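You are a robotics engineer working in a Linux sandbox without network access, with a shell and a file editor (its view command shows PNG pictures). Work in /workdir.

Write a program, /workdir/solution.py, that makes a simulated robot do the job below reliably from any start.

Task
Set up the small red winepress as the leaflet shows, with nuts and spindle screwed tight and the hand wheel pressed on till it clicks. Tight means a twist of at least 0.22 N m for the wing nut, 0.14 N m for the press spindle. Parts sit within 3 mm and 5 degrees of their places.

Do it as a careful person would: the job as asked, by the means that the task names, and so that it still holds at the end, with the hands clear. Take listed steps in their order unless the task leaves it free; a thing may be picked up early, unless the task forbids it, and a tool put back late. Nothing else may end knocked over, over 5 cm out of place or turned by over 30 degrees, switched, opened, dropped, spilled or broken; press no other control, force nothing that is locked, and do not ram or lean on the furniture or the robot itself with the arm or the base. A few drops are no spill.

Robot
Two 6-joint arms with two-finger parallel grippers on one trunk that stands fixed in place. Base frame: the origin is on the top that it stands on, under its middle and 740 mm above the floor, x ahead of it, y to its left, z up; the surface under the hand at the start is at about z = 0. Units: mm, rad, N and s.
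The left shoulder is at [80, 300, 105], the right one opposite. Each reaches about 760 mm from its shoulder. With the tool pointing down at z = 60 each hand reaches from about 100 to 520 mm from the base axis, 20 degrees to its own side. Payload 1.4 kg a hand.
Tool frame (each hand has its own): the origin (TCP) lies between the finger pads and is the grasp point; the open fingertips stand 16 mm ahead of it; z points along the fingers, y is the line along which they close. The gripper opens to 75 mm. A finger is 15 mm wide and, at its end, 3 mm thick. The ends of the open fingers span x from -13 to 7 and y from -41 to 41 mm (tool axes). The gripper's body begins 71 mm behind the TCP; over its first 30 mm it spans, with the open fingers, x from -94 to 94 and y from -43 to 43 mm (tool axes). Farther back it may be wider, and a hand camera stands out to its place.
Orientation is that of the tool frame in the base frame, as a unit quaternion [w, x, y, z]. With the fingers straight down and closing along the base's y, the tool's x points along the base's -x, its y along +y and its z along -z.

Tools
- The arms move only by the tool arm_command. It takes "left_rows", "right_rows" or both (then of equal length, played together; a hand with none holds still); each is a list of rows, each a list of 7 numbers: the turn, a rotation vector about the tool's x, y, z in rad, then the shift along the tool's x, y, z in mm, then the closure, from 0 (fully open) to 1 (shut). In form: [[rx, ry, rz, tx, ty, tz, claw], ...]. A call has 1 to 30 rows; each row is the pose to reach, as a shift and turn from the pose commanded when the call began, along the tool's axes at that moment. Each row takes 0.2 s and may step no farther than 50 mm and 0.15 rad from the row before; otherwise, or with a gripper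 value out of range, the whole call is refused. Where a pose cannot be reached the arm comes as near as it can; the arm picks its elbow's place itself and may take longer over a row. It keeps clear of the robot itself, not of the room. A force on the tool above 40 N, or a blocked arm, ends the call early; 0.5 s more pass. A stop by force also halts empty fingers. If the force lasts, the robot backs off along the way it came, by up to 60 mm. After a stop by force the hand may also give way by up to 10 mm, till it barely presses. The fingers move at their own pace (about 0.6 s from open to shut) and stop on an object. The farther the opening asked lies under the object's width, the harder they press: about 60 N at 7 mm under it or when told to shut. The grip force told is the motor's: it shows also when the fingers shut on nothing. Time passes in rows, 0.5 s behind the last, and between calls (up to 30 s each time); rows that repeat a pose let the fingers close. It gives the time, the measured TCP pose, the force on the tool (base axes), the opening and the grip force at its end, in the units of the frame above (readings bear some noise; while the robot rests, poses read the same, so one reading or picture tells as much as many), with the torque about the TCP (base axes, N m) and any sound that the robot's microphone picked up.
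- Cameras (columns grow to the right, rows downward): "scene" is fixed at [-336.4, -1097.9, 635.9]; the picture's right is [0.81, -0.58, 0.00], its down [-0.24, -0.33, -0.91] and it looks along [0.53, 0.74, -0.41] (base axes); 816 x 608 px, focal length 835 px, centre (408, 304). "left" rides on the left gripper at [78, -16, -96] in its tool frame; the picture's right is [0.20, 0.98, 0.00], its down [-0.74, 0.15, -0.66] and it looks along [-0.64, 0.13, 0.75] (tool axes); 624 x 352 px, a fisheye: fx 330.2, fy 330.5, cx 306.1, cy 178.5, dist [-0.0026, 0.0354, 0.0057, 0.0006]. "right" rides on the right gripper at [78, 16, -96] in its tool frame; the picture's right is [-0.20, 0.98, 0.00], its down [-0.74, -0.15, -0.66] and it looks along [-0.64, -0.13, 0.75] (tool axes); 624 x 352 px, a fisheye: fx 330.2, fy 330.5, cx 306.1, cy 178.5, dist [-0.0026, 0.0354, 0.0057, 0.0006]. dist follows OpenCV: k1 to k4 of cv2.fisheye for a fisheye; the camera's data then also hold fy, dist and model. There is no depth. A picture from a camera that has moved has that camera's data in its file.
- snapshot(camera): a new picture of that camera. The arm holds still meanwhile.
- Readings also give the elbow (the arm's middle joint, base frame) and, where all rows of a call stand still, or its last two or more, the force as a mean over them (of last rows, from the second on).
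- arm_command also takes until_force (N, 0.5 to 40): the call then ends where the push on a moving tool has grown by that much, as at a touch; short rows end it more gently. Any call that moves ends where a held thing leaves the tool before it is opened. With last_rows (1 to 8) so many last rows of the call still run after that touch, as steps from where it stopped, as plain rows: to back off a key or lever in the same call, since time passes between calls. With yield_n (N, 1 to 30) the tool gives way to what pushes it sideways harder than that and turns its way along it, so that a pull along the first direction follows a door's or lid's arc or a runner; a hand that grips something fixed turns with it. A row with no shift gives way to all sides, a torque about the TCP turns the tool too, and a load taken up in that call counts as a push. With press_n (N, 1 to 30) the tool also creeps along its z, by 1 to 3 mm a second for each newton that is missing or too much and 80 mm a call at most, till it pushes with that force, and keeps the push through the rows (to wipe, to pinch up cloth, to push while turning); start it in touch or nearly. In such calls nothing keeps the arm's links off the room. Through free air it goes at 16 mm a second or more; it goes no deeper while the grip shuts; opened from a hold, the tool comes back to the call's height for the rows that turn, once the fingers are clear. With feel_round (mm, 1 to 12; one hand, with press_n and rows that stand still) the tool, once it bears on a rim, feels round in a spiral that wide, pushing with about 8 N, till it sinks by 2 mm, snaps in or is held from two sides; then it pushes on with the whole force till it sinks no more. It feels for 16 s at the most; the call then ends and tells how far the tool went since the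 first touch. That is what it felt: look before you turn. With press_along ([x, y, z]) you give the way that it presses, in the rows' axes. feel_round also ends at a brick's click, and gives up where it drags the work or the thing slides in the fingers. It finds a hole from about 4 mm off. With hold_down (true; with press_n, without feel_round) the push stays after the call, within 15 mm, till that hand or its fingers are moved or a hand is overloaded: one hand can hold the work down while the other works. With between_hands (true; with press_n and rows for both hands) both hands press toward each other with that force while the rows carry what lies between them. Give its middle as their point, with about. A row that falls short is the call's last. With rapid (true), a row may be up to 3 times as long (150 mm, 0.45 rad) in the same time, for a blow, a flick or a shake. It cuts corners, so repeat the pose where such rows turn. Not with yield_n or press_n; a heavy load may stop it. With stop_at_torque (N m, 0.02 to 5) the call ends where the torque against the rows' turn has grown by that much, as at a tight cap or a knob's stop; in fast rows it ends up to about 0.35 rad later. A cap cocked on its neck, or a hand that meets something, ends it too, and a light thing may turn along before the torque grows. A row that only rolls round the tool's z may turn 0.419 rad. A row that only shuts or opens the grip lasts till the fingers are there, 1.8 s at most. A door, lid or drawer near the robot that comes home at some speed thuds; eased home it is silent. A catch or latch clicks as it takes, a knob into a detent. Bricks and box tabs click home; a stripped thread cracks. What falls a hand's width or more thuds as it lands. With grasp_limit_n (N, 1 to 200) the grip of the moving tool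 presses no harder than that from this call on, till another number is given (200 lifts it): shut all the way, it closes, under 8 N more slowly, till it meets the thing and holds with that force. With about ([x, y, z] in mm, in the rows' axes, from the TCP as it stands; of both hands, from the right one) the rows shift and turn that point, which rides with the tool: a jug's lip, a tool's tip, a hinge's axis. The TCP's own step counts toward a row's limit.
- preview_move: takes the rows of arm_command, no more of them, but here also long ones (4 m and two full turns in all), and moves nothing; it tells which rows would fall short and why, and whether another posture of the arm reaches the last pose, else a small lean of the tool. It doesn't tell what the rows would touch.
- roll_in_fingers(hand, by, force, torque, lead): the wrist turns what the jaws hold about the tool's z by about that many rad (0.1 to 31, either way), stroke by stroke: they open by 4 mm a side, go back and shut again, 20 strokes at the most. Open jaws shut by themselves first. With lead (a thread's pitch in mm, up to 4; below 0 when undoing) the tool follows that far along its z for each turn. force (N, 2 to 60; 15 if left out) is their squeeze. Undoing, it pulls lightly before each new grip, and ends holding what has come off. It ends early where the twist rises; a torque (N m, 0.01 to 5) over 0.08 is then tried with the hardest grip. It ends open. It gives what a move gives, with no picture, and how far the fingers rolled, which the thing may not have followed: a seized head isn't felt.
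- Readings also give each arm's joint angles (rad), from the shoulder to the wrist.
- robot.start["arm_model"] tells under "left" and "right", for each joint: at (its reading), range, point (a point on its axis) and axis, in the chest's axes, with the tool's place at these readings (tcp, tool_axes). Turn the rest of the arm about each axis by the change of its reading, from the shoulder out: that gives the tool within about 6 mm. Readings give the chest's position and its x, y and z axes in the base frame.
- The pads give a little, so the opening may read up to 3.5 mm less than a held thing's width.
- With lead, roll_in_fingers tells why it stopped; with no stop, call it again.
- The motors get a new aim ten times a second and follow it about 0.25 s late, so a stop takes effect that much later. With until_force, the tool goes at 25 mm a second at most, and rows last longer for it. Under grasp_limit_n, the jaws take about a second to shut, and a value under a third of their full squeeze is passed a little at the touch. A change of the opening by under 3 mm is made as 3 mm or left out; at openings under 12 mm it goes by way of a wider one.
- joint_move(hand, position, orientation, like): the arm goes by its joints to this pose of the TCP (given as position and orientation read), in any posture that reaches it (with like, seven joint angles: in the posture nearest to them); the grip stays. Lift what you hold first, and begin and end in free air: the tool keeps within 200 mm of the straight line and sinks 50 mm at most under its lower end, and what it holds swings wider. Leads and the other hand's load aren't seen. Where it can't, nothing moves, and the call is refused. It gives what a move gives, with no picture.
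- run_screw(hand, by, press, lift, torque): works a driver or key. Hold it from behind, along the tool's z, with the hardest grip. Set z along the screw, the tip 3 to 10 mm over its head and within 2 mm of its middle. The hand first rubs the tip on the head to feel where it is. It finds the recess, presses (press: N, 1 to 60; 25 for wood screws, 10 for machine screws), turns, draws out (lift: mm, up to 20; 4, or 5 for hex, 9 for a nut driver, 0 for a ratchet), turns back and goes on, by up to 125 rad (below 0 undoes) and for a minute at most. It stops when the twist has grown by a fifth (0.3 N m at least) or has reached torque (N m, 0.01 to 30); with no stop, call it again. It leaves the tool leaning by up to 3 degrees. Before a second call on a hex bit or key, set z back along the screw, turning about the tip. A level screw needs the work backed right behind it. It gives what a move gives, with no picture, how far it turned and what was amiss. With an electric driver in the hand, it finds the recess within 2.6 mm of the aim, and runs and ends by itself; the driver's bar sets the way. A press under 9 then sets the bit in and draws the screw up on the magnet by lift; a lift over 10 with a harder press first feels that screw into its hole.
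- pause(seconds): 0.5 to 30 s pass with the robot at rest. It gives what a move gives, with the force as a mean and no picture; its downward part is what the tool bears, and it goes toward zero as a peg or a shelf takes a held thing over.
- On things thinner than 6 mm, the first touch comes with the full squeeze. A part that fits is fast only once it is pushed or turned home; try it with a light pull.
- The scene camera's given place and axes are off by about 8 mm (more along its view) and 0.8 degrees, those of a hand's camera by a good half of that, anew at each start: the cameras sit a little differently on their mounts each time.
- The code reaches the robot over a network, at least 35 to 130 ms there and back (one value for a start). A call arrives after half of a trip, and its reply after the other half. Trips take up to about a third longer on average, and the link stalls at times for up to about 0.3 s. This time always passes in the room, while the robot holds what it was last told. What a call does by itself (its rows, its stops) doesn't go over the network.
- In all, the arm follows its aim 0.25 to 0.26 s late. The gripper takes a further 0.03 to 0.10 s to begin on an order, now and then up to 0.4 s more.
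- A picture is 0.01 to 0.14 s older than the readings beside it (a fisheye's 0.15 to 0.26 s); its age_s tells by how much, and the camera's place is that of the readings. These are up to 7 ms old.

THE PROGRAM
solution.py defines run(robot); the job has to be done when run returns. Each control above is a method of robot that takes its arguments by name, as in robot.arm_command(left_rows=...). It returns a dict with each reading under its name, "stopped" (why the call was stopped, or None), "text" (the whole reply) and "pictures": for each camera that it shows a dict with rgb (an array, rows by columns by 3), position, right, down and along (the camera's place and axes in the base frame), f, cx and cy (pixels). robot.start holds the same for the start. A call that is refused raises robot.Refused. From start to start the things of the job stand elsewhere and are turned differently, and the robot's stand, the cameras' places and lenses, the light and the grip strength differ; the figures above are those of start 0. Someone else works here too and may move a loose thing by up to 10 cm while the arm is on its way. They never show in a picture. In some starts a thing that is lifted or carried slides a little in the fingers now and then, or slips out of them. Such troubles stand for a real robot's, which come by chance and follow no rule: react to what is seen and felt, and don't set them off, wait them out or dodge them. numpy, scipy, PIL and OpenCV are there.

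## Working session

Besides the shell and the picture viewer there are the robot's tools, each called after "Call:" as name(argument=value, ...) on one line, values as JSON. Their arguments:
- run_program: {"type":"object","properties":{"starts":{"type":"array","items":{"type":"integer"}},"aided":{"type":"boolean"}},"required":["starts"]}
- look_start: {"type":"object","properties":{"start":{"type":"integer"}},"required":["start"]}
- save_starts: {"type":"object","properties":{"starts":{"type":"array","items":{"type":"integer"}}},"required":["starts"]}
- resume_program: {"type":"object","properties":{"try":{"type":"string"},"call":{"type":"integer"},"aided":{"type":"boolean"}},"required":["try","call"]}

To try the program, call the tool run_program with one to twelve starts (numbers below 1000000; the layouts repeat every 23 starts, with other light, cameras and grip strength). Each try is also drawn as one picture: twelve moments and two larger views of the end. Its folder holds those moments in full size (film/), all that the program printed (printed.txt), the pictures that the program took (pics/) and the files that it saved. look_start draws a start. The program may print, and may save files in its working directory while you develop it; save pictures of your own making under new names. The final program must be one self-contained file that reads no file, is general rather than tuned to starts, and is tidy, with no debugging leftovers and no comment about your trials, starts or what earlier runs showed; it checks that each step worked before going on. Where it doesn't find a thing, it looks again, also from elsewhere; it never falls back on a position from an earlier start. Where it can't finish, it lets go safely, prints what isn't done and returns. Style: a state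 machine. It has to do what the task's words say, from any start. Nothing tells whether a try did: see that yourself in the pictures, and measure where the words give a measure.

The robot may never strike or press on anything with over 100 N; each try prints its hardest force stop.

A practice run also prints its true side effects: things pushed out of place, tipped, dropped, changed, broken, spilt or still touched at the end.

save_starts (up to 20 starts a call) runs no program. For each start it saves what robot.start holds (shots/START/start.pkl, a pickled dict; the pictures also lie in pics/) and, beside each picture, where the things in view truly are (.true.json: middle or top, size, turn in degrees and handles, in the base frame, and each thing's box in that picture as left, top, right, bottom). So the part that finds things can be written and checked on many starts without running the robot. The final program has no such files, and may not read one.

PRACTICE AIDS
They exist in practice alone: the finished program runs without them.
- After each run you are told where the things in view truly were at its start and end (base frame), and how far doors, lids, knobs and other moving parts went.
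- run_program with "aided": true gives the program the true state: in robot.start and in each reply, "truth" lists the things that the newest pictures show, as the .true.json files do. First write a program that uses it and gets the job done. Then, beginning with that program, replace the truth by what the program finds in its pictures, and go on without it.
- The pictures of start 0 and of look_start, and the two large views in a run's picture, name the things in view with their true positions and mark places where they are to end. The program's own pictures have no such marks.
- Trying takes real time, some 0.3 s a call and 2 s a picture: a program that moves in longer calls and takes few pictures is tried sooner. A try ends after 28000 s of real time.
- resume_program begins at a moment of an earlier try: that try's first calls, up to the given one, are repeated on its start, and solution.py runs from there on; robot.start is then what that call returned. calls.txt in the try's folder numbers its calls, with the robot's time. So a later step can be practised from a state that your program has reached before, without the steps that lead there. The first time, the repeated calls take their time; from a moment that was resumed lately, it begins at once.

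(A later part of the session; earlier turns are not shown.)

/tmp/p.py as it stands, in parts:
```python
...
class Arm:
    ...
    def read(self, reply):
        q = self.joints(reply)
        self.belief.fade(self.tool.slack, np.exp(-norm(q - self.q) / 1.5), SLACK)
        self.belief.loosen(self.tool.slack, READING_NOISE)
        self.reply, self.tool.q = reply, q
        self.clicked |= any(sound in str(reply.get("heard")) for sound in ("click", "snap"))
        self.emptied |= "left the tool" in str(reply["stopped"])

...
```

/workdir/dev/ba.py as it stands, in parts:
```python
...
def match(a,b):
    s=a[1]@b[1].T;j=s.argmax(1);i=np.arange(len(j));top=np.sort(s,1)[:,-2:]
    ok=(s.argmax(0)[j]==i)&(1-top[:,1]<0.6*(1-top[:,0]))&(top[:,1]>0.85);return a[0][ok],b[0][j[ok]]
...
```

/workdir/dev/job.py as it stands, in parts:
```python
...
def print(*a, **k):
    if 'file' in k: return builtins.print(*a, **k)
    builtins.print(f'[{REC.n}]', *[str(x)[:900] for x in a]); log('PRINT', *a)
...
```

```bash
cd /workdir; cat dev/dbg.py dev/job.py dev/keep.py dev/load.py; cat dev/cfg.json; cat dev/rec.py | head -60
```

```text
# dev helpers: overlays of every examined picture, checkpoints
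def _crop(im, cx, cy, w, h, z, lab='', gain=1.0):
    M = np.float32([[z, 0, -(cx - w / 2) * z + (z - 1) / 2], [0, z, -(cy - h / 2) * z + (z - 1) / 2]])
    o = cv2.warpAffine(im, M, (int(w * z), int(h * z)), flags=cv2.INTER_CUBIC)
    return np.ascontiguousarray((255 * (o / 255.) ** (1 / gain)).astype(np.uint8)[..., ::-1])
LOGF = None
def log(*a):
    global LOGF
    LOGF = LOGF or open('dev.txt', 'w')
    print(f'[{REC.n}]', *a, file=LOGF, flush=True)
def fmt(T):
    v = six_vector(T) if np.ndim(T) == 2 else T
    return '(' + ' '.join(f'{x:.1f}' for x in v[:3]) + ' | ' + ' '.join(f'{x/DEG:.1f}' for x in v[3:]) + ')'
_snap = Arm.snapshot
def _snapshot(s, eye=None):
    global LAST
    LAST = _snap(s, eye); return LAST
Arm.snapshot = _snapshot
def overlay(sc, pic, name):
    im = _crop(pic.rgb, 312, 176, 624, 352, 2, gain=1.25)
    for sg in sc.sightings([pic], sc.parts(), 2):
        if sg.edges.count:
            for u, v in (sg.edges.uv + .5) * 2 - .5: cv2.rectangle(im, (int(u), int(v)), (int(u) + 1, int(v) + 1), (0, 255, 0), -1)
    cv2.putText(im, f'{REC.n} {name}', (330, 60), 0, .8, (0, 255, 255), 2); os.makedirs('ov', exist_ok=True)
    cv2.imwrite(f'ov/{REC.n:04d}.jpg', im, [cv2.IMWRITE_JPEG_QUALITY, 90])
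_exam = Scene.examine
def _examine(s, arm, thing, *a, **k):
    l0, t0 = thing.local.value, arm.pose; r = _exam(s, arm, thing, *a, **k)
    log(f' examine {thing.kind} sup {r:.2f} moved', fmt(inv(l0) @ thing.local.value), 'tool', fmt(inv(t0) @ arm.pose)); overlay(s, LAST, thing.kind); return r
Scene.examine = _examine
def truth(kind, near):
    for r in reversed(REC.truths):
        L = [t for t in r if kind in t['name'].split()[-1]]
        if L:
            t = min(L, key=lambda t: norm(np.array(t['centre']) - near)); return t['centre'], t['yaw'], t['tilt']
START = int(os.getcwd().split('start')[-1].split('_')[0])
# dev tail: logs, checkpoints, resume
import glob, traceback, json
CFG = json.load(open(os.environ.get('CFG', '/workdir/dev/cfg.json'))); json.dump(CFG, open('cfg.json', 'w'))
LAB = CFG.get('lab', {}).get(str(START))
def _wrap(cls, name, after):
    f = getattr(cls, name)
    def g(s, *a, **k):
        r = f(s, *a, **k); after(s, r, *a, **k); return r
    setattr(cls, name, g)
def _rel(b, t): return fmt(inv(b.frame) @ t.pose @ inv(b.turned))
def _F(arm): return np.array(arm.reply[arm.hand + '_force'])
_wrap(Hand, 'line_up', lambda s, r, b, p: log('  lined', _rel(b, s.arm.held), 'want', fmt(p[:6]), 'F', _F(s.arm)))
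_wrap(Hand, 'guide', lambda s, r, b, a, k: log('  guided', _rel(b, s.arm.held), 'want', fmt(k[-1][:6]), 'F', _F(s.arm), 'open', s.arm.opening))
_wrap(Hand, 'try_seat', lambda s, r, b, st, aim, al: log('  try_seat', r, aim[:2]))
_wrap(Hand, 'take', lambda s, r, t, tw, h: log('  took', r, s.arm.hand, 'open', s.arm.opening, 'w', h.width, 'pitch', round(h.pitch / DEG), 'grip', s.arm.reply[s.arm.hand + '_grip_force']))
_wrap(Hand, 'let_go', lambda s, r, p: log('  let go'))
def _turned(s, r, angles, **k):
    log(f'   turn rows {len(angles)} got {(s.held_at-s.bearing)/DEG:.0f} twist {s.arm.twist:.2f} open {s.arm.opening:.1f} z {s.thing.pose[2,3]:.1f}', 'F', _F(s.arm), 'drift', (s.arm.pose - s.screwed(s.held_at - s.bearing) @ s.held[0])[:3, 3])
_wrap(Screwing, 'turn_through', _turned)
_wrap(Screwing, 'take_hold', lambda s, r: log(f'  stroke {s.strokes} grip {s.grip} at {(s.held_at-s.low)/DEG:.0f} open {s.arm.opening:.1f} twist {s.arm.twist:.2f}', truth(s.thing.kind, s.thing.middle)))
_read = Arm.read
KEYS = set()
def _read2(s, r):
    _read(s, r)
    new = set(r) - KEYS; KEYS.update(r)
    odd = [k for k in r if not k.startswith(('left_', 'right_', 'chest', 'left joints', 'right joints')) and k not in ('t', 'text', 'stopped', 'pictures', 'truth', 'stops so far')]
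    if odd: log('   reply', {k: r[k] for k in odd})
Arm.read = _read2
def _now(job): return max(a.reply['t'] for a in job.scene.arms)
import builtins
def print(*a, **k):
    if 'file' in k: return builtins.print(*a, **k)
    builtins.print(f'[{REC.n}]', *[str(x)[:900] for x in a]); log('PRINT', *a)
def dev_run(job, state):
    global JOB
    t0 = time.time(); JOB = job
    for kind in job.todo if LAB else ():
        if kind not in CFG['labs'][LAB]: job.todo[kind] = []
    if LAB: job.todo['stave'] = job.todo['stave'][:CFG.get('labstaves', 8)]
    while state is not State.DONE:
        if state is State.CHOOSE or state is State.CLICK or (state is State.GRIP_THREAD and job.screwing is None):
            os.makedirs('ck', exist_ok=True); save((job, state, REC.n, REC.last), f'ck/{REC.n:04d}.pkl')
            if job.kind in CFG.get('stop_after', []) and not job.todo[job.kind]: state = State.FINISH
        if state not in (State.GRIP_THREAD, State.RUN_DOWN):
            log(state.name, job.kind, f't {_now(job):.0f} real {time.time()-t0:.0f} cpu {time.process_time():.0f}')
        was = state
        state = job.step(state)
        if was is State.CHOOSE and state is State.FETCH:
            p = job.plan; log(f' plan {job.kind} {p.hand.arm.hand} cost {p.cost:.1f} w {p.hold.width} pitch {p.hold.pitch/DEG:.0f} spot {p.spot is not None} seat', fmt(job.seat), 'pinch z', round(p.hold.pinch[2, 3]), 'to tilt', p.spot is not None and round(angle_between(p.spot[:3, 2], UP) / DEG))
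        if was is State.CHECK and job.thing and job.berth:
            log('  sits', _rel(job.berth, job.thing), truth(job.kind, job.thing.middle))
        if LAB:
            if state in (State.GRIP_THREAD, State.CLICK): state = State.ADVANCE
            if state is State.REVIEW: state = State.FINISH
            if job.setbacks > CFG.get('patience', 99) and was is not State.FINISH and state is not State.DONE:
                print('GAVE UP', job.kind)
                try:
                    job.finish()
                except Trouble as e: print('finish', e)
                if job.kind in ('ring', 'yoke', 'spindle') or any(a.held for a in job.scene.arms): state = State.DONE
                else: job.thing.seated = True; state = State.ADVANCE; job.setbacks = 0
        if time.time() - t0 > CFG.get('real', 1e9) and state is State.CHOOSE: state = State.FINISH
        if job.setbacks > CFG.get('patience', 99) and state is not State.DONE and was is not State.FINISH: state = State.FINISH
    print('left', [k for k, v in job.todo.items() if v])
    print(f'calls {REC.n} t {_now(job):.0f} real {time.time()-t0:.0f} cpu {time.process_time():.0f} rss {__import__("resource").getrusage(0).ru_maxrss//1000}')
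def _mark(r): return (r.get('t'), str(r.get('left_joint angles')), str(r.get('right_joint angles')))
_put = Recorder.put
def _put2(s, name, k, r):
    _put(s, name, k, r)
    if isinstance(r, dict): s.last = _mark(r)
Recorder.put = _put2
def run(robot):
    robot = Recorder(robot)
    try:
        if robot.start.get('t', 1) > 0.5:
            job, state, robot.n, _ = restore('/workdir/runs/' + CFG['resume'][str(START)], robot)
            for a in job.scene.arms: a.robot = robot
        else: job, state = Job(robot), State.SURVEY
        dev_run(job, state)
    except Exception:
        print('CRASH', traceback.format_exc()[-500:])
# drops on purpose, to practise the recovery
DROPS = [tuple(d) for d in CFG.get('drops', {}).get(str(START), [])]; COUNT = {}
if LAB:
    _r = np.random.default_rng(START)
    DROPS += [(k, n, int(_r.integers(4, 9))) for k, ns in CFG['labs'][LAB].items() for n in ns]
_insert = Hand.insert
def _insert2(s, berth):
    arm = s.arm; kind = arm.held.kind; COUNT[kind] = COUNT.get(kind, 0) + 1
    d = [d for d in DROPS if d[0] == kind and d[1] == COUNT[kind]]
    if not d: return _insert(s, berth)
    robot = arm.robot
    class Dropper:
        Refused = robot.Refused
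        def __getattr__(_, n): return getattr(robot, n)
        def arm_command(_, **k):
            rows = k[arm.hand + '_rows']
            if len(rows) < 11: return robot.arm_command(**k)
            rows = rows[:min(d[0][2], len(rows) - 5) + 1]
            for r in rows[-2:]: r[6] = 0.0
            arm.robot = robot; arm.read(robot.arm_command(**{arm.hand + '_rows': rows}, grasp_limit_n=200)); arm.forget_aim(); arm.emptied = True
            JOB.setbacks = 0; s.tried = []
            raise Trouble('dropped on purpose')
    arm.robot = Dropper()
    try: _insert(s, berth)
    finally: arm.robot = robot
Hand.insert = _insert2
def loose_truth(sc, thing):
    out = []
    for tr in REC.truths[::-1]:
        for t in tr:
            if thing.kind == t['name'].split()[-1] and not any(o.known and o.kind == thing.kind and norm(o.middle - t['centre']) < 28 for o in sc.things) and not any(norm(np.array(t['centre']) - u[0]) < 3 for u in out): out.append((t['centre'], t['tilt']))
    return out
_leads = Scene.leads
def _leads2(s, thing, pictures, area):
    t0 = time.process_time(); os.makedirs('ld', exist_ok=True)
    save((s, s.things.index(thing), [area], [(p.rgb, p.eye.pose, p.eye.local.value, p.opening, p.wood, p.focal, p.centre, p.lens) for p in pictures], list(REC.truths)), f'ld/{REC.n:04d}.pkl')
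    L = _leads(s, thing, pictures, area)
    log(f' leads {thing.kind} pics {len(pictures)} cpu {time.process_time()-t0:.0f} true', loose_truth(s, thing), '|', ' | '.join(f'{"free" if g.free else "flat"} q{g.quality:.2f} {g.middle.round()} t{angle_between(g.pose[:3, 2], UP)/DEG:.0f}' for g in L[:3]))
    if len(pictures) in range(1, 6):
        ims = []
        for p in pictures:
            im = _crop(p.rgb, 312, 176, 624, 352, 1, gain=1.25)
            for g, c in zip(L[:2], ((0, 255, 0), (255, 0, 255))):
                for e in g.outlines([p], 1):
                    for u, v in e.uv: cv2.rectangle(im, (int(u + .5), int(v + .5)), (int(u + .5), int(v + .5)), c, -1)
            ims.append(im)
        ims += [ims[0] * 0] * (len(ims) % 2)
        cv2.imwrite(f'ld/{REC.n:04d}.jpg', np.vstack([np.hstack(ims[i:i + 2]) for i in range(0, len(ims), 2)]), [cv2.IMWRITE_JPEG_QUALITY, 92])
    return L
Scene.leads = _leads2
_wrap(Scene, 'accept', lambda s, r, t, g: s.searching and log(' accepted', t.kind, t.middle, 'z axis', t.pose[:3, 2]))
import pickle, io
def _names():
    g = globals(); m = {id(v): ('g', k) for k, v in g.items() if isinstance(v, (type, Shape))}
    m.update({id(v): ('s', k) for k, v in SHAPES.items()})
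    m.update({id(v): ('p', k) for k, v in g.get('PARTS', {}).items()}); return m
def save(obj, path):
    m = _names()
    class P(pickle.Pickler):
        def persistent_id(s, o):
            if type(o).__name__ in ('Recorder', 'Replay', 'Fake') : return ('r', 0)
            return m.get(id(o))
    with open(path, 'wb') as f: P(f).dump(obj)
def restore(path, robot=None):
    class U(pickle.Unpickler):
        def persistent_load(s, p): return robot if p[0] == 'r' else {'g': globals(), 's': SHAPES, 'p': globals().get('PARTS')}[p[0]][p[1]]
    with open(path, 'rb') as f: return U(f).load()
import glob, pickle, sys, time
for _f in sorted(glob.glob('/workdir/src/*.py')): exec(compile(open(_f).read(), _f, 'exec'))
np.set_printoptions(precision=2, suppress=True, linewidth=200)
def readlog(run):
    run = '/workdir/runs/' + run
    with open(run + '/log.pkl', 'rb') as f:
        while True:
            try: n, k, r = pickle.load(f)
            except Exception: return
            if isinstance(r, dict):
                for p in (r.get('pictures') or {}).values(): p['rgb'] = cv2.imdecode(p['rgb'], 1)
            yield n, k, r
def crop(im, cx, cy, w, h, z, lab='', gain=1.0):
    M = np.float32([[z, 0, -(cx - w / 2) * z + (z - 1) / 2], [0, z, -(cy - h / 2) * z + (z - 1) / 2]])
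    o = cv2.warpAffine(im, M, (int(w * z), int(h * z)), flags=cv2.INTER_CUBIC)
    if gain != 1: o = (255 * (o / 255.) ** (1 / gain)).astype(np.uint8)
    o = np.ascontiguousarray(o[..., ::-1]); cv2.putText(o, str(lab), (3, 16), 0, .55, (0, 255, 255), 2); return o
def grid(ims, cols, out='/workdir/v/a.png', scale=1):
    h = max(i.shape[0] for i in ims); w = max(i.shape[1] for i in ims); rows = -(-len(ims) // cols); S = np.zeros((rows * h, cols * w, 3), np.uint8)
    for k, i in enumerate(ims): r, c = divmod(k, cols); S[r * h:r * h + i.shape[0], c * w:c * w + i.shape[1]] = i
    cv2.imwrite(out, S if scale == 1 else cv2.resize(S, None, fx=scale, fy=scale, interpolation=cv2.INTER_AREA))
class Replay:
    class Refused(Exception): pass
    class End(BaseException): pass
    def __init__(s, run, stop=1e9):
        s.it = readlog(run); s.start = next(s.it)[2]; s.truth = {}; s.n = 0; s.stop = stop; s.note(s.start)
    def note(s, r):
        for t in r.get('truth') or []: s.truth[(t['name'].split()[-1], *t['centre'][:2])] = t
    def __getattr__(s, name):
        if name.startswith('__'): raise AttributeError(name)
        def call(**k):
            s.n += 1
            n, k0, r = next(s.it, (None,) * 3)
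            if n != name or s.n > s.stop: raise s.End(f'call {s.n}: {name} vs {n}')
            if isinstance(r, str): raise s.Refused(r)
            s.note(r); return r
        return call
def draw(pic, items, z=2, gain=1.2, box=None, lab=''):
    x0, y0, w, h = box or (0, 0, *pic.size); im = crop(pic.rgb, x0 + w / 2, y0 + h / 2, w, h, z, lab, gain)
    for i, (sh, T) in enumerate(items):
        P, *_ = outline(sh, T, 5 / z / 330); P = apply(T, P); P = P[pic.inside(pic.project(P))]
        for j, (o, U) in enumerate(items):
            if j != i: P = P[~hidden(P, apply(U, o.triangles))]
        for u, v in (pic.project(P) - [x0, y0] + .5) * z - .5: cv2.rectangle(im, (int(u), int(v)), (int(u) + 1, int(v) + (z > 2)), (0, 255, 0), -1)
    return im
def items(sc, pic):
    into = inv(pic.eye.pose); M = inv(pic.eye.local.value)
    return [(t.shape, into @ t.pose) for t in sc.things if t.known] + [(FINGERS[s], M @ shift(y=s * pic.opening / 2)) for s in (1, -1)]
exec(open('/workdir/dev/keep.py').read())

if hasattr(Scene,'leads'): Thing.ruled_out=[]; Arm.emptied=False; Picture.screens=[]; Picture.unblotted=1
{"patience": 12, "resume": {}, "drops": {}, "lab": {}, "real": 8000, "labstaves": 4, "labs": {"late": {"yoke": [1], "nut": [1, 2, 4], "spindle": [1, 2], "wheel": [1, 2, 3]}, "early": {"beaker": [1, 2], "ring": [1], "parcel": [1, 2], "stave": [1, 2, 4, 5, 7, 9]}}}import pickle, time, os, sys
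np.set_printoptions(precision=2, suppress=True, linewidth=200)
class Recorder:
    def __init__(s, robot):
        s.r = robot; s.start = robot.start; s.Refused = robot.Refused; s.n = 0; s.truths = []; globals()['REC'] = s; s.f = open('log.pkl', 'wb'); s.put('start', {}, robot.start); s.wait = 0
    def put(s, name, k, r):
        if isinstance(r, dict) and r.get('pictures'):
            r = {**r, 'pictures': {c: {**p, 'rgb': cv2.imencode('.png', p['rgb'], [cv2.IMWRITE_PNG_COMPRESSION, 1])[1]} for c, p in r['pictures'].items()}}
        pickle.dump((name, k, r), s.f); s.f.flush()
    def __getattr__(s, name):
        def call(**k):
            s.n += 1; t = time.time()
            try: r = getattr(s.r, name)(**k)
            except s.Refused as e:
                s.put(name, k, str(e)); print('REFUSED', name, e); raise
            s.wait += time.time() - t
            s.put(name, k, r)
            if r.get('truth'): s.truths = s.truths[-5:] + [r['truth']]
            if r.get('stopped'): print('STOPPED', s.n, name, r['stopped'])
            return r
        return call
```

```bash
cd /workdir; ls runs/037_start160 runs/037_start160/ld; grep -n "" runs/037_start160/dev.txt | sed -n '/^.*\b24[5-9]\b/,$p' | cut -c1-220 | head -120
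```

```text
runs/037_start160:
calls.txt
cfg.json
ck
dev.txt
film
film.png
ld
log.pkl
ov
pics
printed.txt
solution.py

runs/037_start160/ld:
0262.jpg
0262.pkl
0270.jpg
0270.pkl
0280.jpg
0280.pkl
0337.pkl
0345.jpg
0345.pkl
0354.jpg
0354.pkl
0363.jpg
0363.pkl
0373.jpg
0373.pkl
0381.jpg
0381.pkl
0390.jpg
0390.pkl
0446.pkl
0453.jpg
0453.pkl
0462.jpg
0462.pkl
0472.jpg
0472.pkl
0480.jpg
0480.pkl
0488.jpg
0488.pkl
0544.pkl
0551.jpg
0551.pkl
0559.jpg
0559.pkl
0569.jpg
0569.pkl
0578.jpg
0578.pkl
0587.jpg
0587.pkl
0643.pkl
0650.jpg
0650.pkl
0658.jpg
0658.pkl
0676.jpg
0676.pkl
0684.jpg
0684.pkl
0693.jpg
0693.pkl
0710.jpg
0710.pkl
0720.jpg
0720.pkl
0728.jpg
0728.pkl
0785.pkl
0792.jpg
0792.pkl
164:[245]  examine stave sup 0.93 moved (0.6 -1.2 0.2 | -0.7 0.1 -0.5) tool (-2.4 0.7 -0.1 | 0.0 -0.2 -0.3)
165:[245]   sits (-0.0 -0.0 -0.0 | -0.0 0.0 -0.0) ([352.0, -62.0, 101.0], -90.0, 0)
166:[245] ADVANCE stave t 643 real 755 cpu 169
167:[245] CHOOSE stave t 643 real 755 cpu 169
168:[245]  plan stave left cost 4.9 w 26 pitch 50 spot False seat (33.5 -33.5 0.0 | 0.0 0.0 -45.0) pinch z 78 to tilt False
169:[245] FETCH stave t 643 real 757 cpu 171
170:[249]  examine stave sup 0.75 moved (0.2 0.0 -0.0 | 0.0 0.1 0.1) tool (0.1 -0.4 0.0 | 0.2 0.2 -0.1)
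171:[251]  examine stave sup 0.44 moved (0.0 -0.0 -0.0 | -0.0 0.0 0.0) tool (-0.3 0.1 0.5 | 0.1 0.0 0.1)
172:[252] SEARCH stave t 665 real 773 cpu 173
173:[262]  leads rack pics 4 cpu 2 true [] | flat q0.82 [291. 256.  48.] t0 | flat q0.52 [293. 213.  48.] t0 | flat q0.31 [289. 312.  48.] t0
174:[262] VERIFY stave t 692 real 794 cpu 177
175:[270]  leads rack pics 5 cpu 2 true [] | flat q0.26 [288. 251.  48.] t0
176:[270] VERIFY stave t 712 real 811 cpu 181
177:[280]  leads rack pics 5 cpu 2 true [] | 
178:[280] VERIFY stave t 736 real 829 cpu 184
179:[280] SWEEP stave t 736 real 829 cpu 184
180:[337]  leads rack pics 18 cpu 8 true [] | flat q0.78 [292. 256.  48.] t0 | flat q0.25 [261. 222.  48.] t0 | flat q0.32 [293. 213.  48.] t0
181:[337] VERIFY stave t 852 real 922 cpu 201
182:[345]  leads rack pics 5 cpu 2 true [] | 
183:[345] VERIFY stave t 877 real 940 cpu 204
184:[354]  leads rack pics 5 cpu 2 true [] | flat q0.47 [293. 213.  48.] t0 | flat q0.28 [292. 245.  48.] t0
185:[354] VERIFY stave t 900 real 958 cpu 207
186:[363]  leads rack pics 5 cpu 2 true [] | flat q0.28 [281. 255.  48.] t0
187:[363] VERIFY stave t 921 real 974 cpu 210
188:[363] NOT_FOUND stave t 921 real 974 cpu 210
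189:[363] CHOOSE stave t 921 real 974 cpu 210
190:[363] SEARCH stave t 921 real 974 cpu 210
191:[373]  leads rack pics 4 cpu 2 true [] | flat q0.85 [291. 256.  48.] t0 | flat q0.29 [289. 311.  48.] t0
192:[373] VERIFY stave t 946 real 993 cpu 214
193:[381]  leads rack pics 5 cpu 2 true [] | 
194:[381] VERIFY stave t 965 real 1009 cpu 217
195:[390]  leads rack pics 5 cpu 2 true [] | 
196:[390] VERIFY stave t 986 real 1025 cpu 220
197:[390] SWEEP stave t 986 real 1025 cpu 220
198:[446]  leads rack pics 18 cpu 8 true [] | flat q0.76 [292. 256.  48.] t0 | flat q0.34 [293. 213.  48.] t0
199:[446] VERIFY stave t 1095 real 1112 cpu 237
200:[453]  leads rack pics 5 cpu 2 true [] | 
201:[453] VERIFY stave t 1117 real 1129 cpu 240
202:[462]  leads rack pics 5 cpu 2 true [] | 
203:[462] VERIFY stave t 1138 real 1145 cpu 243
204:[462] NOT_FOUND stave t 1138 real 1145 cpu 243
205:[462] CHOOSE stave t 1138 real 1145 cpu 243
206:[462] SEARCH stave t 1138 real 1145 cpu 243
207:[472]  leads rack pics 4 cpu 2 true [] | flat q0.86 [291. 256.  48.] t0 | flat q0.38 [295. 170.  48.] t0 | flat q0.29 [290. 286.  48.] t0
208:[472] VERIFY stave t 1159 real 1164 cpu 247
209:[480]  leads rack pics 5 cpu 2 true [] | 
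210:[480] VERIFY stave t 1181 real 1181 cpu 250
211:[488]  leads rack pics 5 cpu 3 true [] | 
212:[488] VERIFY stave t 1200 real 1197 cpu 254
213:[488] SWEEP stave t 1200 real 1197 cpu 254
214:[544]  leads rack pics 18 cpu 8 true [] | flat q0.77 [292. 256.  48.] t0 | flat q0.35 [293. 213.  48.] t0
215:[544] VERIFY stave t 1312 real 1294 cpu 272
216:[551]  leads rack pics 5 cpu 2 true [] | flat q0.37 [289. 254.  48.] t0
217:[551] VERIFY stave t 1334 real 1310 cpu 274
218:[559]  leads rack pics 5 cpu 2 true [] | flat q0.35 [289. 256.  48.] t0
219:[559] VERIFY stave t 1352 real 1325 cpu 278
220:[559] NOT_FOUND stave t 1352 real 1325 cpu 278
221:[559] CHOOSE stave t 1352 real 1325 cpu 278
222:[559] SEARCH stave t 1352 real 1325 cpu 278
223:[569]  leads rack pics 4 cpu 2 true [] | flat q0.64 [289. 298.  48.] t0 | flat q0.89 [291. 256.  48.] t0 | flat q0.31 [292. 225.  48.] t0
224:[569] VERIFY stave t 1372 real 1345 cpu 281
225:[578]  leads rack pics 5 cpu 2 true [] | flat q0.29 [236. 299.  48.] t0 | flat q0.38 [288. 300.  48.] t0 | flat q0.35 [293. 255.  48.] t0
226:[578] VERIFY stave t 1393 real 1365 cpu 285
227:[587]  leads rack pics 5 cpu 2 true [] | 
228:[587] VERIFY stave t 1416 real 1384 cpu 288
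229:[587] SWEEP stave t 1416 real 1384 cpu 288
230:[643]  leads rack pics 18 cpu 8 true [] | flat q0.28 [329. 258.  48.] t0 | flat q0.25 [261. 222.  48.] t0 | flat q0.77 [292. 256.  48.] t0
231:[643] VERIFY stave t 1525 real 1473 cpu 305
232:[650]  leads rack pics 5 cpu 2 true [] | 
233:[650] VERIFY stave t 1553 real 1493 cpu 308
234:[658]  leads rack pics 5 cpu 2 true [] | flat q0.49 [293. 212.  48.] t0 | flat q0.31 [291. 268.  48.] t0
235:[658]  accepted rack [292.7  212.46  12.85] z axis [0. 0. 1.]
236:[658] CHOOSE stave t 1572 real 1508 cpu 312
237:[658]  plan stave right cost 3.3 w 12 pitch 50 spot False seat (33.5 -33.5 0.0 | 0.0 0.0 -45.0) pinch z 78 to tilt False
238:[658] FETCH stave t 1572 real 1510 cpu 314
239:[663]  examine stave sup 0.20 moved (-0.0 0.0 -0.0 | -0.0 0.0 0.0) tool (-0.1 0.4 -0.7 | -0.2 0.2 0.2)
240:[664] SEARCH stave t 1599 real 1526 cpu 316
241:[676]  leads stave pics 4 cpu 6 true [([257.0, 318.0, 51.0], 0)] | free q0.68 [260. 321.  51.] t3 | free q0.43 [362. 397.  29.] t50
242:[676] VERIFY stave t 1633 real 1555 cpu 325
243:[684]  leads stave pics 5 cpu 9 true [([257.0, 318.0, 51.0], 0)] | free q0.58 [259. 319.  51.] t0
244:[684] VERIFY stave t 1656 real 1578 cpu 335
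245:[693]  leads stave pics 5 cpu 5 true [([257.0, 318.0, 51.0], 0)] | 
246:[693] VERIFY stave t 1684 real 1600 cpu 342
247:[693] NOT_FOUND stave t 1684 real 1600 cpu 342
248:[693] CHOOSE stave t 1684 real 1600 cpu 342
249:[693]  plan stave right cost 3.6 w 12 pitch 50 spot False seat (33.5 -33.5 0.0 | 0.0 0.0 -45.0) pinch z 78 to tilt False
250:[693] FETCH stave t 1684 real 1602 cpu 344
251:[698]  examine stave sup 0.09 moved (-0.0 0.0 -0.0 | -0.0 -0.0 0.0) tool (-0.0 0.4 0.1 | -0.1 0.1 0.2)
252:[700] SEARCH stave t 1718 real 1622 cpu 346
253:[710]  leads stave pics 4 cpu 6 true [([257.0, 318.0, 51.0], 0)] | free q0.76 [260. 320.  51.] t1 | flat q0.39 [278. 368.   6.] t90 | flat q0.34 [229. 215.   6.] t90
254:[710] VERIFY stave t 1744 real 1646 cpu 354
255:[720]  leads stave pics 5 cpu 8 true [([257.0, 318.0, 51.0], 0)] | free q0.59 [259. 320.  51.] t1
256:[720] VERIFY stave t 1776 real 1676 cpu 364
257:[728]  leads stave pics 5 cpu 8 true [([257.0, 318.0, 51.0], 0)] | flat q0.30 [276. 336.  13.] t90 | free q0.60 [259. 320.  51.] t1
258:[728] VERIFY stave t 1801 real 1700 cpu 374
259:[728] SWEEP stave t 1801 real 1700 cpu 374
260:[785]  leads stave pics 18 cpu 37 true [([257.0, 318.0, 51.0], 0)] | flat q0.37 [277. 335.  13.] t90 | flat q0.34 [ 205. -473.    6.] t90 | flat q0.28 [206. 397.   6.] t90
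261:[785] VERIFY stave t 1922 real 1822 cpu 420
262:[792]  leads stave pics 5 cpu 9 true [([257.0, 318.0, 51.0], 0)] | free q0.67 [260. 319.  50.] t1
263:[792]  accepted stave [259.64 318.87  50.38] z axis [-0.01  0.01  1.  ]
264:[792] CHOOSE stave t 1970 real 1858 cpu 431
265:[792]  plan stave left cost 0.6 w 26 pitch 170 spot True seat (33.5 -33.5 0.0 | 0.0 0.0 -45.0) pinch z 78 to tilt 180
266:[792] FETCH stave t 1970 real 1864 cpu 437
267:[795]  examine stave sup 0.85 moved (-3.0 0.2 0.3 | 0.2 2.3 -0.5) tool (-0.6 -0.2 -0.1 | 0.1 -0.2 0.0)
268:[797]  examine stave sup 0.89 moved (1.0 -0.9 0.4 | -0.6 -0.6 0.1) tool (0.6 0.5 0.0 | -0.1 0.1 0.0)
269:[799] PRINT FETCH: the left arm is held back
270:[799] FINISH stave t 2004 real 1888 cpu 438
271:[800] PRINT left ['stave', 'hoop', 'plunger', 'yoke', 'nut', 'spindle', 'wheel']
272:[800] PRINT calls 800 t 2010 real 1892 cpu 438 rss 633
```

View /workdir/runs/037_start160/ov/0251.jpg

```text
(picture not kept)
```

View /workdir/runs/037_start160/ld/0270.jpg

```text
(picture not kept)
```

```bash
cd /workdir; cat > dev/ap.py <<'EOF'
import glob,re
rows=[]
for f in sorted(glob.glob('runs/0[23]*_start*/dev.txt')):
    L=open(f).read().split('\n')
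    for i,l in enumerate(L):
        if re.match(r'\[\d+\] FETCH',l):
            ex=[];j=i+1;res='?'
            while j<len(L):
                m=re.match(r'\[(\d+)\]  examine (\w+) sup ([\d.]+)',L[j])
                if m: ex.append((int(m[1]),m[2],float(m[3])))
                elif 'took' in L[j]: res='took'+L[j].split('took')[1].split()[0];break
                elif re.match(r'\[\d+\] [A-Z_]+ ',L[j]) and 'PRINT' not in L[j]: res=L[j].split()[1];break
                j+=1
            if ex: rows.append((f.split('/')[1],ex[:2],res))
print(len(rows))
for r in rows:
    if min(e[2] for e in r[1])<0.56: print(r[0],r[1],r[2])
EOF
python3 dev/ap.py | cut -c1-150 | tail -70
```

```text
021_start5 [(535, 'stave', 0.84), (537, 'stave', 0.51)] tookFalse
021_start5 [(610, 'stave', 0.54), (612, 'stave', 0.86)] tookTrue
021_start5 [(732, 'stave', 0.01)] SEARCH
021_start8 [(119, 'parcel', 0.31)] SEARCH
021_start8 [(385, 'stave', 0.45)] SEARCH
022_start19 [(93, 'parcel', 0.54), (95, 'parcel', 0.61)] tookTrue
022_start19 [(434, 'yoke', 0.01)] SEARCH
022_start5 [(354, 'stave', 0.31)] SEARCH
022_start5 [(464, 'stave', 0.5), (466, 'stave', 0.47)] tookFalse
022_start5 [(532, 'stave', 0.37), (534, 'stave', 0.37)] tookFalse
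025_start105 [(144, 'parcel', 0.08)] SEARCH
025_start107 [(416, 'parcel', 0.75), (418, 'parcel', 0.55)] tookTrue
025_start108 [(49, 'beaker', 0.09)] SEARCH
025_start108 [(139, 'beaker', 0.93), (141, 'beaker', 0.3)] SEARCH
025_start108 [(255, 'beaker', 0.39), (257, 'beaker', 0.4)] tookTrue
025_start108 [(791, 'stave', 0.24)] SEARCH
025_start108 [(859, 'stave', 0.08)] SEARCH
025_start108 [(874, 'stave', 0.12)] SEARCH
025_start108 [(988, 'stave', 0.25), (990, 'stave', 0.85)] tookFalse
025_start108 [(1156, 'stave', 0.25), (1158, 'stave', 0.86)] tookFalse
025_start108 [(1259, 'stave', 0.94), (1261, 'stave', 0.07)] SEARCH
025_start108 [(1536, 'stave', 0.31), (1538, 'stave', 0.27)] tookFalse
025_start109 [(130, 'beaker', 0.31)] SEARCH
025_start109 [(183, 'beaker', 0.3), (185, 'beaker', 0.56)] tookFalse
025_start109 [(369, 'beaker', 0.09)] ADVANCE
025_start109 [(374, 'ring', 0.06)] SEARCH
025_start109 [(453, 'parcel', 0.49), (455, 'parcel', 0.89)] tookTrue
025_start109 [(548, 'parcel', 0.87), (550, 'parcel', 0.21)] SEARCH
025_start109 [(570, 'parcel', 0.64), (572, 'parcel', 0.5)] tookFalse
025_start109 [(598, 'parcel', 0.89), (600, 'parcel', 0.27)] tookFalse
025_start109 [(624, 'parcel', 0.62), (626, 'parcel', 0.05)] SEARCH
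025_start109 [(656, 'parcel', 0.71), (658, 'parcel', 0.18)] tookFalse
025_start109 [(944, 'stave', 0.31)] SEARCH
025_start109 [(1783, 'plunger', 0.2)] SEARCH
025_start109 [(1794, 'plunger', 0.47), (1796, 'plunger', 0.61)] tookFalse
025_start110 [(690, 'stave', 0.28)] SEARCH
025_start110 [(793, 'stave', 0.6), (795, 'stave', 0.2)] SEARCH
025_start110 [(1016, 'stave', 0.77), (1018, 'stave', 0.51)] tookFalse
025_start112 [(334, 'parcel', 0.49), (336, 'parcel', 0.86)] tookTrue
025_start112 [(435, 'parcel', 0.4), (437, 'parcel', 0.32)] SEARCH
025_start112 [(520, 'parcel', 0.8), (522, 'parcel', 0.39)] tookFalse
025_start112 [(557, 'parcel', 0.94), (559, 'parcel', 0.04)] ADVANCE
025_start113 [(49, 'beaker', 0.1)] SEARCH
025_start114 [(225, 'beaker', 0.3)] SEARCH
025_start114 [(587, 'stave', 0.5), (589, 'stave', 0.21)] SEARCH
025_start114 [(793, 'stave', 0.53), (795, 'stave', 0.14)] ADVANCE
025_start114 [(913, 'stave', 0.29)] SEARCH
025_start114 [(949, 'stave', 0.23)] SEARCH
025_start114 [(1015, 'stave', 0.78), (1017, 'stave', 0.1)] SEARCH
025_start114 [(1112, 'stave', 0.55), (1114, 'stave', 0.86)] tookFalse
025_start114 [(1312, 'stave', 0.28)] SEARCH
025_start114 [(1624, 'stave', 0.33), (1626, 'stave', 0.23)] tookFalse
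026_start115 [(196, 'nut', 0.87), (198, 'nut', 0.0)] SEARCH
026_start115 [(220, 'nut', 0.0)] SEARCH
026_start115 [(242, 'nut', 0.0)] SEARCH
026_start116 [(115, 'beaker', 0.07)] SEARCH
026_start119 [(742, 'stave', 0.11)] SEARCH
026_start120 [(236, 'nut', 0.03)] SEARCH
026_start121 [(49, 'yoke', 0.21)] SEARCH
026_start122 [(315, 'parcel', 0.21)] SEARCH
026_start122 [(385, 'parcel', 0.1)] SEARCH
026_start122 [(627, 'stave', 0.94), (629, 'stave', 0.26)] SEARCH
027_start137 [(342, 'hoop', 0.07)] SEARCH
027_start137 [(870, 'spindle', 0.43)] SEARCH
037_start160 [(249, 'stave', 0.75), (251, 'stave', 0.44)] SEARCH
037_start160 [(663, 'stave', 0.2)] SEARCH
037_start160 [(698, 'stave', 0.09)] SEARCH
037_start162 [(560, 'nut', 0.16)] SEARCH
037_start164 [(77, 'ring', 0.09)] SEARCH
037_start164 [(579, 'nut', 0.54), (581, 'nut', 0.46)] SEARCH
```

```bash
cd /workdir; grep -n "" runs/037_start164/dev.txt | grep -E "^[0-9]+:\[(5[5-9][0-9]|6[0-2][0-9])\]" | cut -d: -f2- | cut -c1-200 | head -90
```

```text
[554]   stroke 23 grip 0 at 91 open 37.0 twist 0.00 ([303.0, -200.0, 192.0], -35.0, 0)
[555]    turn rows 19 got 91 twist 0.01 open 37.0 z 181.1 F [-1.3  0.7 -0.3] drift [-0.07  1.5  -0.3 ]
[560]   stroke 24 grip 1 at 90 open 2.6 twist 0.00 ([303.0, -200.0, 191.0], -126.0, 0)
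[561] PRINT STOPPED 561 arm_command stopped in row 16 (right hand): the torque grew by the amount asked; the commanded pose is now the measured one
[561]    reply {'stopped in row 16 (right hand)': 'the torque grew by the amount asked; the commanded pose is now the measured one'}
[561] TIGHTEN nut t 1452 real 1788 cpu 294
[562]    turn rows 2 got 80 twist 0.24 open 3.0 z 180.8 F [ 0.1 -1.1  0.1] drift [-0.36  1.32  0.1 ]
[563]    turn rows 2 got 84 twist 0.29 open 3.0 z 180.8 F [ 0.  -1.7 -0.5] drift [-0.5   1.33 -0.56]
[564]    turn rows 2 got 88 twist 0.37 open 3.0 z 180.8 F [-0.4 -1.6  0.3] drift [-0.63  1.18 -0.  ]
[569]  examine nut sup 0.95 moved (-0.0 0.2 -0.1 | 0.0 0.0 1.5) tool (0.4 -0.7 0.1 | 0.1 0.1 -0.1)
[569] ADVANCE nut t 1461 real 1807 cpu 297
[569] CHOOSE nut t 1461 real 1807 cpu 297
[569]  plan nut right cost 0.8 w 18 pitch 10 spot True seat (0.0 90.0 180.3 | 0.0 0.0 0.0) pinch z 11 to tilt 122
[569] FETCH nut t 1461 real 1816 cpu 304
[572] PRINT FETCH: the right arm is held back
[572] RECOVER nut t 1480 real 1826 cpu 304
[573] PRINT STOPPED 573 arm_command stopped in row 13 (right hand): the force on the tool passed its limit at 40 N (the readings are from after the stop); the commanded pose is now the measured one
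[573]    reply {'stopped in row 13 (right hand)': 'the force on the tool passed its limit at 40 N (the readings are from after the stop); the commanded pose is now the measured one'}
[573] PRINT RECOVER: the right arm stopped short: stopped in row 13 (right hand): the force on the tool passed its limit at 40 N (the readings are from after the stop); the commanded pose is now the m
[573] RECOVER nut t 1483 real 1827 cpu 304
[574] PRINT STOPPED 574 arm_command stopped in row 24 (right hand): the arm was blocked; the commanded pose is now the measured one
[574]    reply {'stopped in row 24 (right hand)': 'the arm was blocked; the commanded pose is now the measured one'}
[574] PRINT RECOVER: the right arm stopped short: stopped in row 24 (right hand): the arm was blocked; the commanded pose is now the measured one
[574] RECOVER nut t 1488 real 1831 cpu 304
[576] CHOOSE nut t 1496 real 1835 cpu 304
[576]  plan nut right cost 0.6 w 18 pitch -165 spot True seat (0.0 90.0 180.3 | 0.0 0.0 0.0) pinch z 11 to tilt 122
[576] FETCH nut t 1496 real 1842 cpu 311
[579]  examine nut sup 0.54 moved (-3.5 0.0 -3.6 | -0.1 -23.2 0.1) tool (-2.6 -1.2 -1.4 | 0.4 -0.6 -0.3)
[581]  examine nut sup 0.46 moved (3.0 0.1 -4.7 | 0.0 -0.6 0.1) tool (0.4 -2.2 0.6 | 0.3 0.1 0.3)
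[582] SEARCH nut t 1517 real 1855 cpu 312
[593]  leads nut pics 4 cpu 6 true [([559.0, -388.0, 8.0], 90)] | flat q0.67 [ 542. -395.    8.] t90 | flat q0.32 [ 397. -628.    8.] t90
[593] VERIFY nut t 1545 real 1882 cpu 320
[603]  leads nut pics 5 cpu 3 true [([559.0, -388.0, 8.0], 90)] | flat q0.67 [ 542. -394.    8.] t90
[603]  accepted nut [ 541.93 -394.39    8.34] z axis [0.18 0.98 0.  ]
[603] CHOOSE nut t 1576 real 1906 cpu 324
[603]  plan nut right cost 0.9 w 18 pitch 35 spot True seat (0.0 90.0 180.3 | 0.0 0.0 0.0) pinch z 11 to tilt 122
[603] FETCH nut t 1576 real 1912 cpu 330
[606]  examine nut sup 0.89 moved (0.7 -0.2 0.3 | -0.1 -0.4 -0.0) tool (-0.2 -0.1 0.0 | -0.0 -0.0 0.0)
[608]  examine nut sup 0.98 moved (0.2 -0.1 0.2 | 0.1 0.3 -0.0) tool (0.5 -0.2 0.7 | 0.0 0.1 0.0)
[611] PRINT STOPPED 611 arm_command stopped in row 1 (right hand): the force on the tool passed its limit at 40 N (the readings are from after the stop); the commanded pose is now the measured one
[611]    reply {'stopped in row 1 (right hand)': 'the force on the tool passed its limit at 40 N (the readings are from after the stop); the commanded pose is now the measured one'}
[611] PRINT FETCH: the right arm stopped short: stopped in row 1 (right hand): the force on the tool passed its limit at 40 N (the readings are from after the stop); the commanded pose is now the meas
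[611] RECOVER nut t 1598 real 1926 cpu 331
[614] CHOOSE nut t 1602 real 1929 cpu 331
[614]  plan nut right cost 0.7 w 18 pitch 45 spot True seat (0.0 90.0 180.3 | 0.0 0.0 0.0) pinch z 11 to tilt 122
[614] FETCH nut t 1602 real 1934 cpu 336
[617]  examine nut sup 0.99 moved (0.2 -0.1 0.5 | -0.2 -0.6 -0.0) tool (1.0 -5.7 0.2 | 0.4 0.2 0.1)
[619]  examine nut sup 1.00 moved (0.3 -0.1 0.1 | -0.0 -0.0 -0.0) tool (-0.7 -0.1 -1.6 | -0.0 -0.1 -0.0)
[624]  examine nut sup 0.38 moved (0.0 -0.0 0.0 | -0.0 -0.0 -0.0) tool (0.0 0.0 0.0 | -0.0 -0.0 0.0)
[624]   took True right open 12.6 w 18 pitch 45 grip 58.1
[624] SET_DOWN nut t 1621 real 1951 cpu 338
[627]  examine nut sup 0.31 moved (0.0 -0.0 0.0 | -0.0 -0.0 -0.0) tool (0.0 0.0 -0.0 | -0.0 0.0 0.0)
[629]   guided (-0.7 -0.1 0.9 | 0.2 -0.1 -0.1) want (0.0 0.0 -1.0 | 0.0 0.0 0.0) F [-0.7 -1.   0.3] open 12.6
```

```bash
cd /workdir; grep -E "^\[(6[2-9][0-9]|70[0-9])\]" runs/037_start164/dev.txt | grep -v "turn rows\|stroke" | cut -c1-170 | head -50; echo ......; grep -E "^\[(86[0-9]|87[0-9]|88[0-9]|89[0-5])\]" runs/037_start164/dev.txt | cut -c1-170 | head -50
```

```text
[624]  examine nut sup 0.38 moved (0.0 -0.0 0.0 | -0.0 -0.0 -0.0) tool (0.0 0.0 0.0 | -0.0 -0.0 0.0)
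[624]   took True right open 12.6 w 18 pitch 45 grip 58.1
[624] SET_DOWN nut t 1621 real 1951 cpu 338
[627]  examine nut sup 0.31 moved (0.0 -0.0 0.0 | -0.0 -0.0 -0.0) tool (0.0 0.0 -0.0 | -0.0 0.0 0.0)
[629]   guided (-0.7 -0.1 0.9 | 0.2 -0.1 -0.1) want (0.0 0.0 -1.0 | 0.0 0.0 0.0) F [-0.7 -1.   0.3] open 12.6
[631]   let go
[632] SEARCH nut t 1642 real 1975 cpu 340
[643]  leads nut pics 4 cpu 5 true [([394.0, 141.0, 7.0], 121)] | flat q0.46 [383. 138.   7.] t122
[643] VERIFY nut t 1672 real 2005 cpu 347
[653]  leads nut pics 5 cpu 3 true [([394.0, 141.0, 7.0], 121)] | flat q0.54 [382. 139.   7.] t122
[653]  accepted nut [382.47 138.5    7.3 ] z axis [-0.5  -0.69 -0.53]
[653] CHOOSE nut t 1704 real 2029 cpu 352
[653]  plan nut left cost 8.0 w 37.6 pitch 100 spot False seat (0.0 90.0 180.3 | 0.0 0.0 0.0) pinch z 15 to tilt False
[653] FETCH nut t 1704 real 2035 cpu 358
[656]  examine nut sup 0.91 moved (0.2 0.2 0.4 | -0.0 -0.3 0.2) tool (0.0 0.4 -0.1 | -0.1 0.0 -0.0)
[658]  examine nut sup 1.10 moved (0.1 -0.0 -0.0 | -0.0 0.0 -0.0) tool (-0.3 0.3 -0.3 | -0.1 -0.0 0.0)
[663]  examine nut sup 1.13 moved (0.1 0.1 -0.4 | -0.3 0.0 0.0) tool (-0.6 1.2 -0.2 | -0.3 -0.0 0.0)
[663]   took True left open 36.6 w 37.6 pitch 100 grip 57.8
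[663] INSERT nut t 1729 real 2054 cpu 360
[666]  examine nut sup 0.82 moved (-0.2 0.5 -0.4 | -0.1 -0.0 -0.4) tool (1.4 0.5 -0.2 | -0.0 0.2 0.2)
[668]  examine nut sup 0.83 moved (-0.0 0.1 -0.0 | -0.3 -0.1 -0.3) tool (-0.5 -0.2 0.0 | 0.0 -0.1 -0.1)
[672]   lined (0.2 0.6 15.2 | -0.0 0.1 0.1) want (0.0 0.0 15.0 | 0.0 0.0 0.0) F [-0.6  0.1  1.1]
[673]   guided (0.5 0.3 7.4 | 0.1 -0.0 -3.8) want (0.0 0.0 7.7 | 0.0 0.0 -4.0) F [ 0.7 -1.4 -0.2] open 36.6
[674]   guided (0.0 -0.0 6.8 | 0.2 -0.0 -15.3) want (0.5 0.3 7.0 | 0.0 0.0 -15.0) F [0.4 0.7 0.2] open 36.6
[674]   try_seat True [0. 0.]
[676]   let go
[676] CHECK nut t 1773 real 2104 cpu 365
[678]  examine nut sup 0.83 moved (-0.8 1.2 -1.0 | 0.3 -0.7 -1.0) tool (0.3 -0.0 0.1 | -0.0 0.0 -0.0)
[678]   sits (0.0 0.0 7.3 | -0.0 -0.0 -16.1) ([303.0, -20.0, 198.0], 45.0, 0)
[682]  examine nut sup 0.85 moved (0.2 -0.0 0.3 | 0.0 -0.0 0.4) tool (0.0 -0.2 -0.2 | -0.0 -0.0 0.2)
[702]  examine nut sup 1.04 moved (-0.0 -0.0 0.1 | -0.0 -0.0 0.0) tool (-0.3 0.9 -0.4 | -0.1 -0.0 -0.1)
......
[861]  examine spindle sup 0.87 moved (0.4 0.3 -0.1 | 0.2 -0.4 -0.0) tool (-0.6 -0.6 -0.5 | 0.1 -0.1 0.0)
[861]   lined (0.2 -0.0 21.8 | 0.1 -0.4 -0.2) want (0.0 0.0 20.8 | 0.0 0.0 0.0) F [-0.1  0.7 -0.7]
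[862]   guided (1.5 -0.8 14.7 | -0.4 -0.3 -3.8) want (0.0 0.0 12.3 | 0.0 0.0 -4.0) F [-0.2 -0.4 -0.1] open 28.9
[863]   guided (0.0 -2.1 15.1 | -0.4 0.1 -15.3) want (1.5 -0.8 11.3 | 0.0 0.0 -15.0) F [-1.1 -1.7  1.6] open 28.9
[863]   try_seat True [0. 0.]
[865]   let go
[865] CHECK spindle t 2205 real 2777 cpu 391
[867]  examine spindle sup 0.87 moved (0.7 2.1 -0.3 | 0.5 -0.3 1.1) tool (-0.5 0.0 -0.1 | -0.0 -0.1 0.0)
[867]   sits (-0.0 0.0 15.4 | -0.0 -0.0 -14.2) None
[870]  examine spindle sup 1.07 moved (0.1 0.2 -0.4 | -0.1 0.0 -1.7) tool (0.1 0.3 -0.6 | 0.0 0.1 -0.0)
[871] PRINT GRIP_THREAD: the right arm is held back
[871] RECOVER spindle t 2218 real 2792 cpu 393
[872] CHECK spindle t 2220 real 2794 cpu 393
[873]  examine spindle sup 0.71 moved (-0.0 -0.1 -0.5 | 0.2 -0.3 0.0) tool (0.8 -0.5 -0.0 | 0.1 0.2 0.1)
[873]   sits (0.0 0.0 14.4 | -0.0 0.0 -15.9) None
[876]  examine spindle sup 1.01 moved (0.2 0.1 0.2 | -0.1 0.0 0.3) tool (-0.8 0.3 -0.0 | -0.0 -0.2 -0.0)
[877] PRINT GRIP_THREAD: the right arm is held back
[877] RECOVER spindle t 2229 real 2810 cpu 395
[878] CHECK spindle t 2231 real 2812 cpu 395
[879]  examine spindle sup 0.83 moved (2.3 -2.3 0.9 | -2.8 -2.7 -1.0) tool (-0.0 -0.3 -0.1 | 0.1 -0.0 -0.0)
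[879]   sits (-0.0 0.0 15.5 | 0.0 -0.0 -16.6) None
[882]  examine spindle sup 0.99 moved (0.0 0.1 -0.1 | -0.0 0.0 1.0) tool (-0.1 0.5 -1.2 | 0.1 0.1 -0.1)
[883] PRINT GRIP_THREAD: the right arm is held back
[883] RECOVER spindle t 2239 real 2826 cpu 397
[884] CHECK spindle t 2242 real 2829 cpu 397
[885]  examine spindle sup 0.74 moved (0.2 -0.2 0.1 | -0.3 -0.1 0.1) tool (0.1 0.2 0.1 | -0.0 0.0 -0.0)
[885]   sits (0.0 0.0 15.5 | 0.0 -0.0 -15.5) None
[888]  examine spindle sup 1.01 moved (-0.1 -0.2 -0.2 | 0.0 -0.0 0.1) tool (-0.2 0.1 -0.4 | 0.1 0.0 -0.1)
[889] PRINT GRIP_THREAD: the right arm is held back
[889] RECOVER spindle t 2250 real 2844 cpu 399
[890] CHECK spindle t 2252 real 2846 cpu 399
[891]  examine spindle sup 0.82 moved (0.4 0.3 0.2 | 0.1 -0.2 0.3) tool (0.2 0.0 0.1 | -0.0 0.1 0.0)
[891]   sits (-0.0 0.0 15.5 | -0.0 0.0 -15.1) None
[894]  examine spindle sup 1.05 moved (0.0 0.0 -0.2 | -0.0 0.0 -0.9) tool (-0.4 0.1 -0.4 | 0.1 -0.1 -0.1)
```

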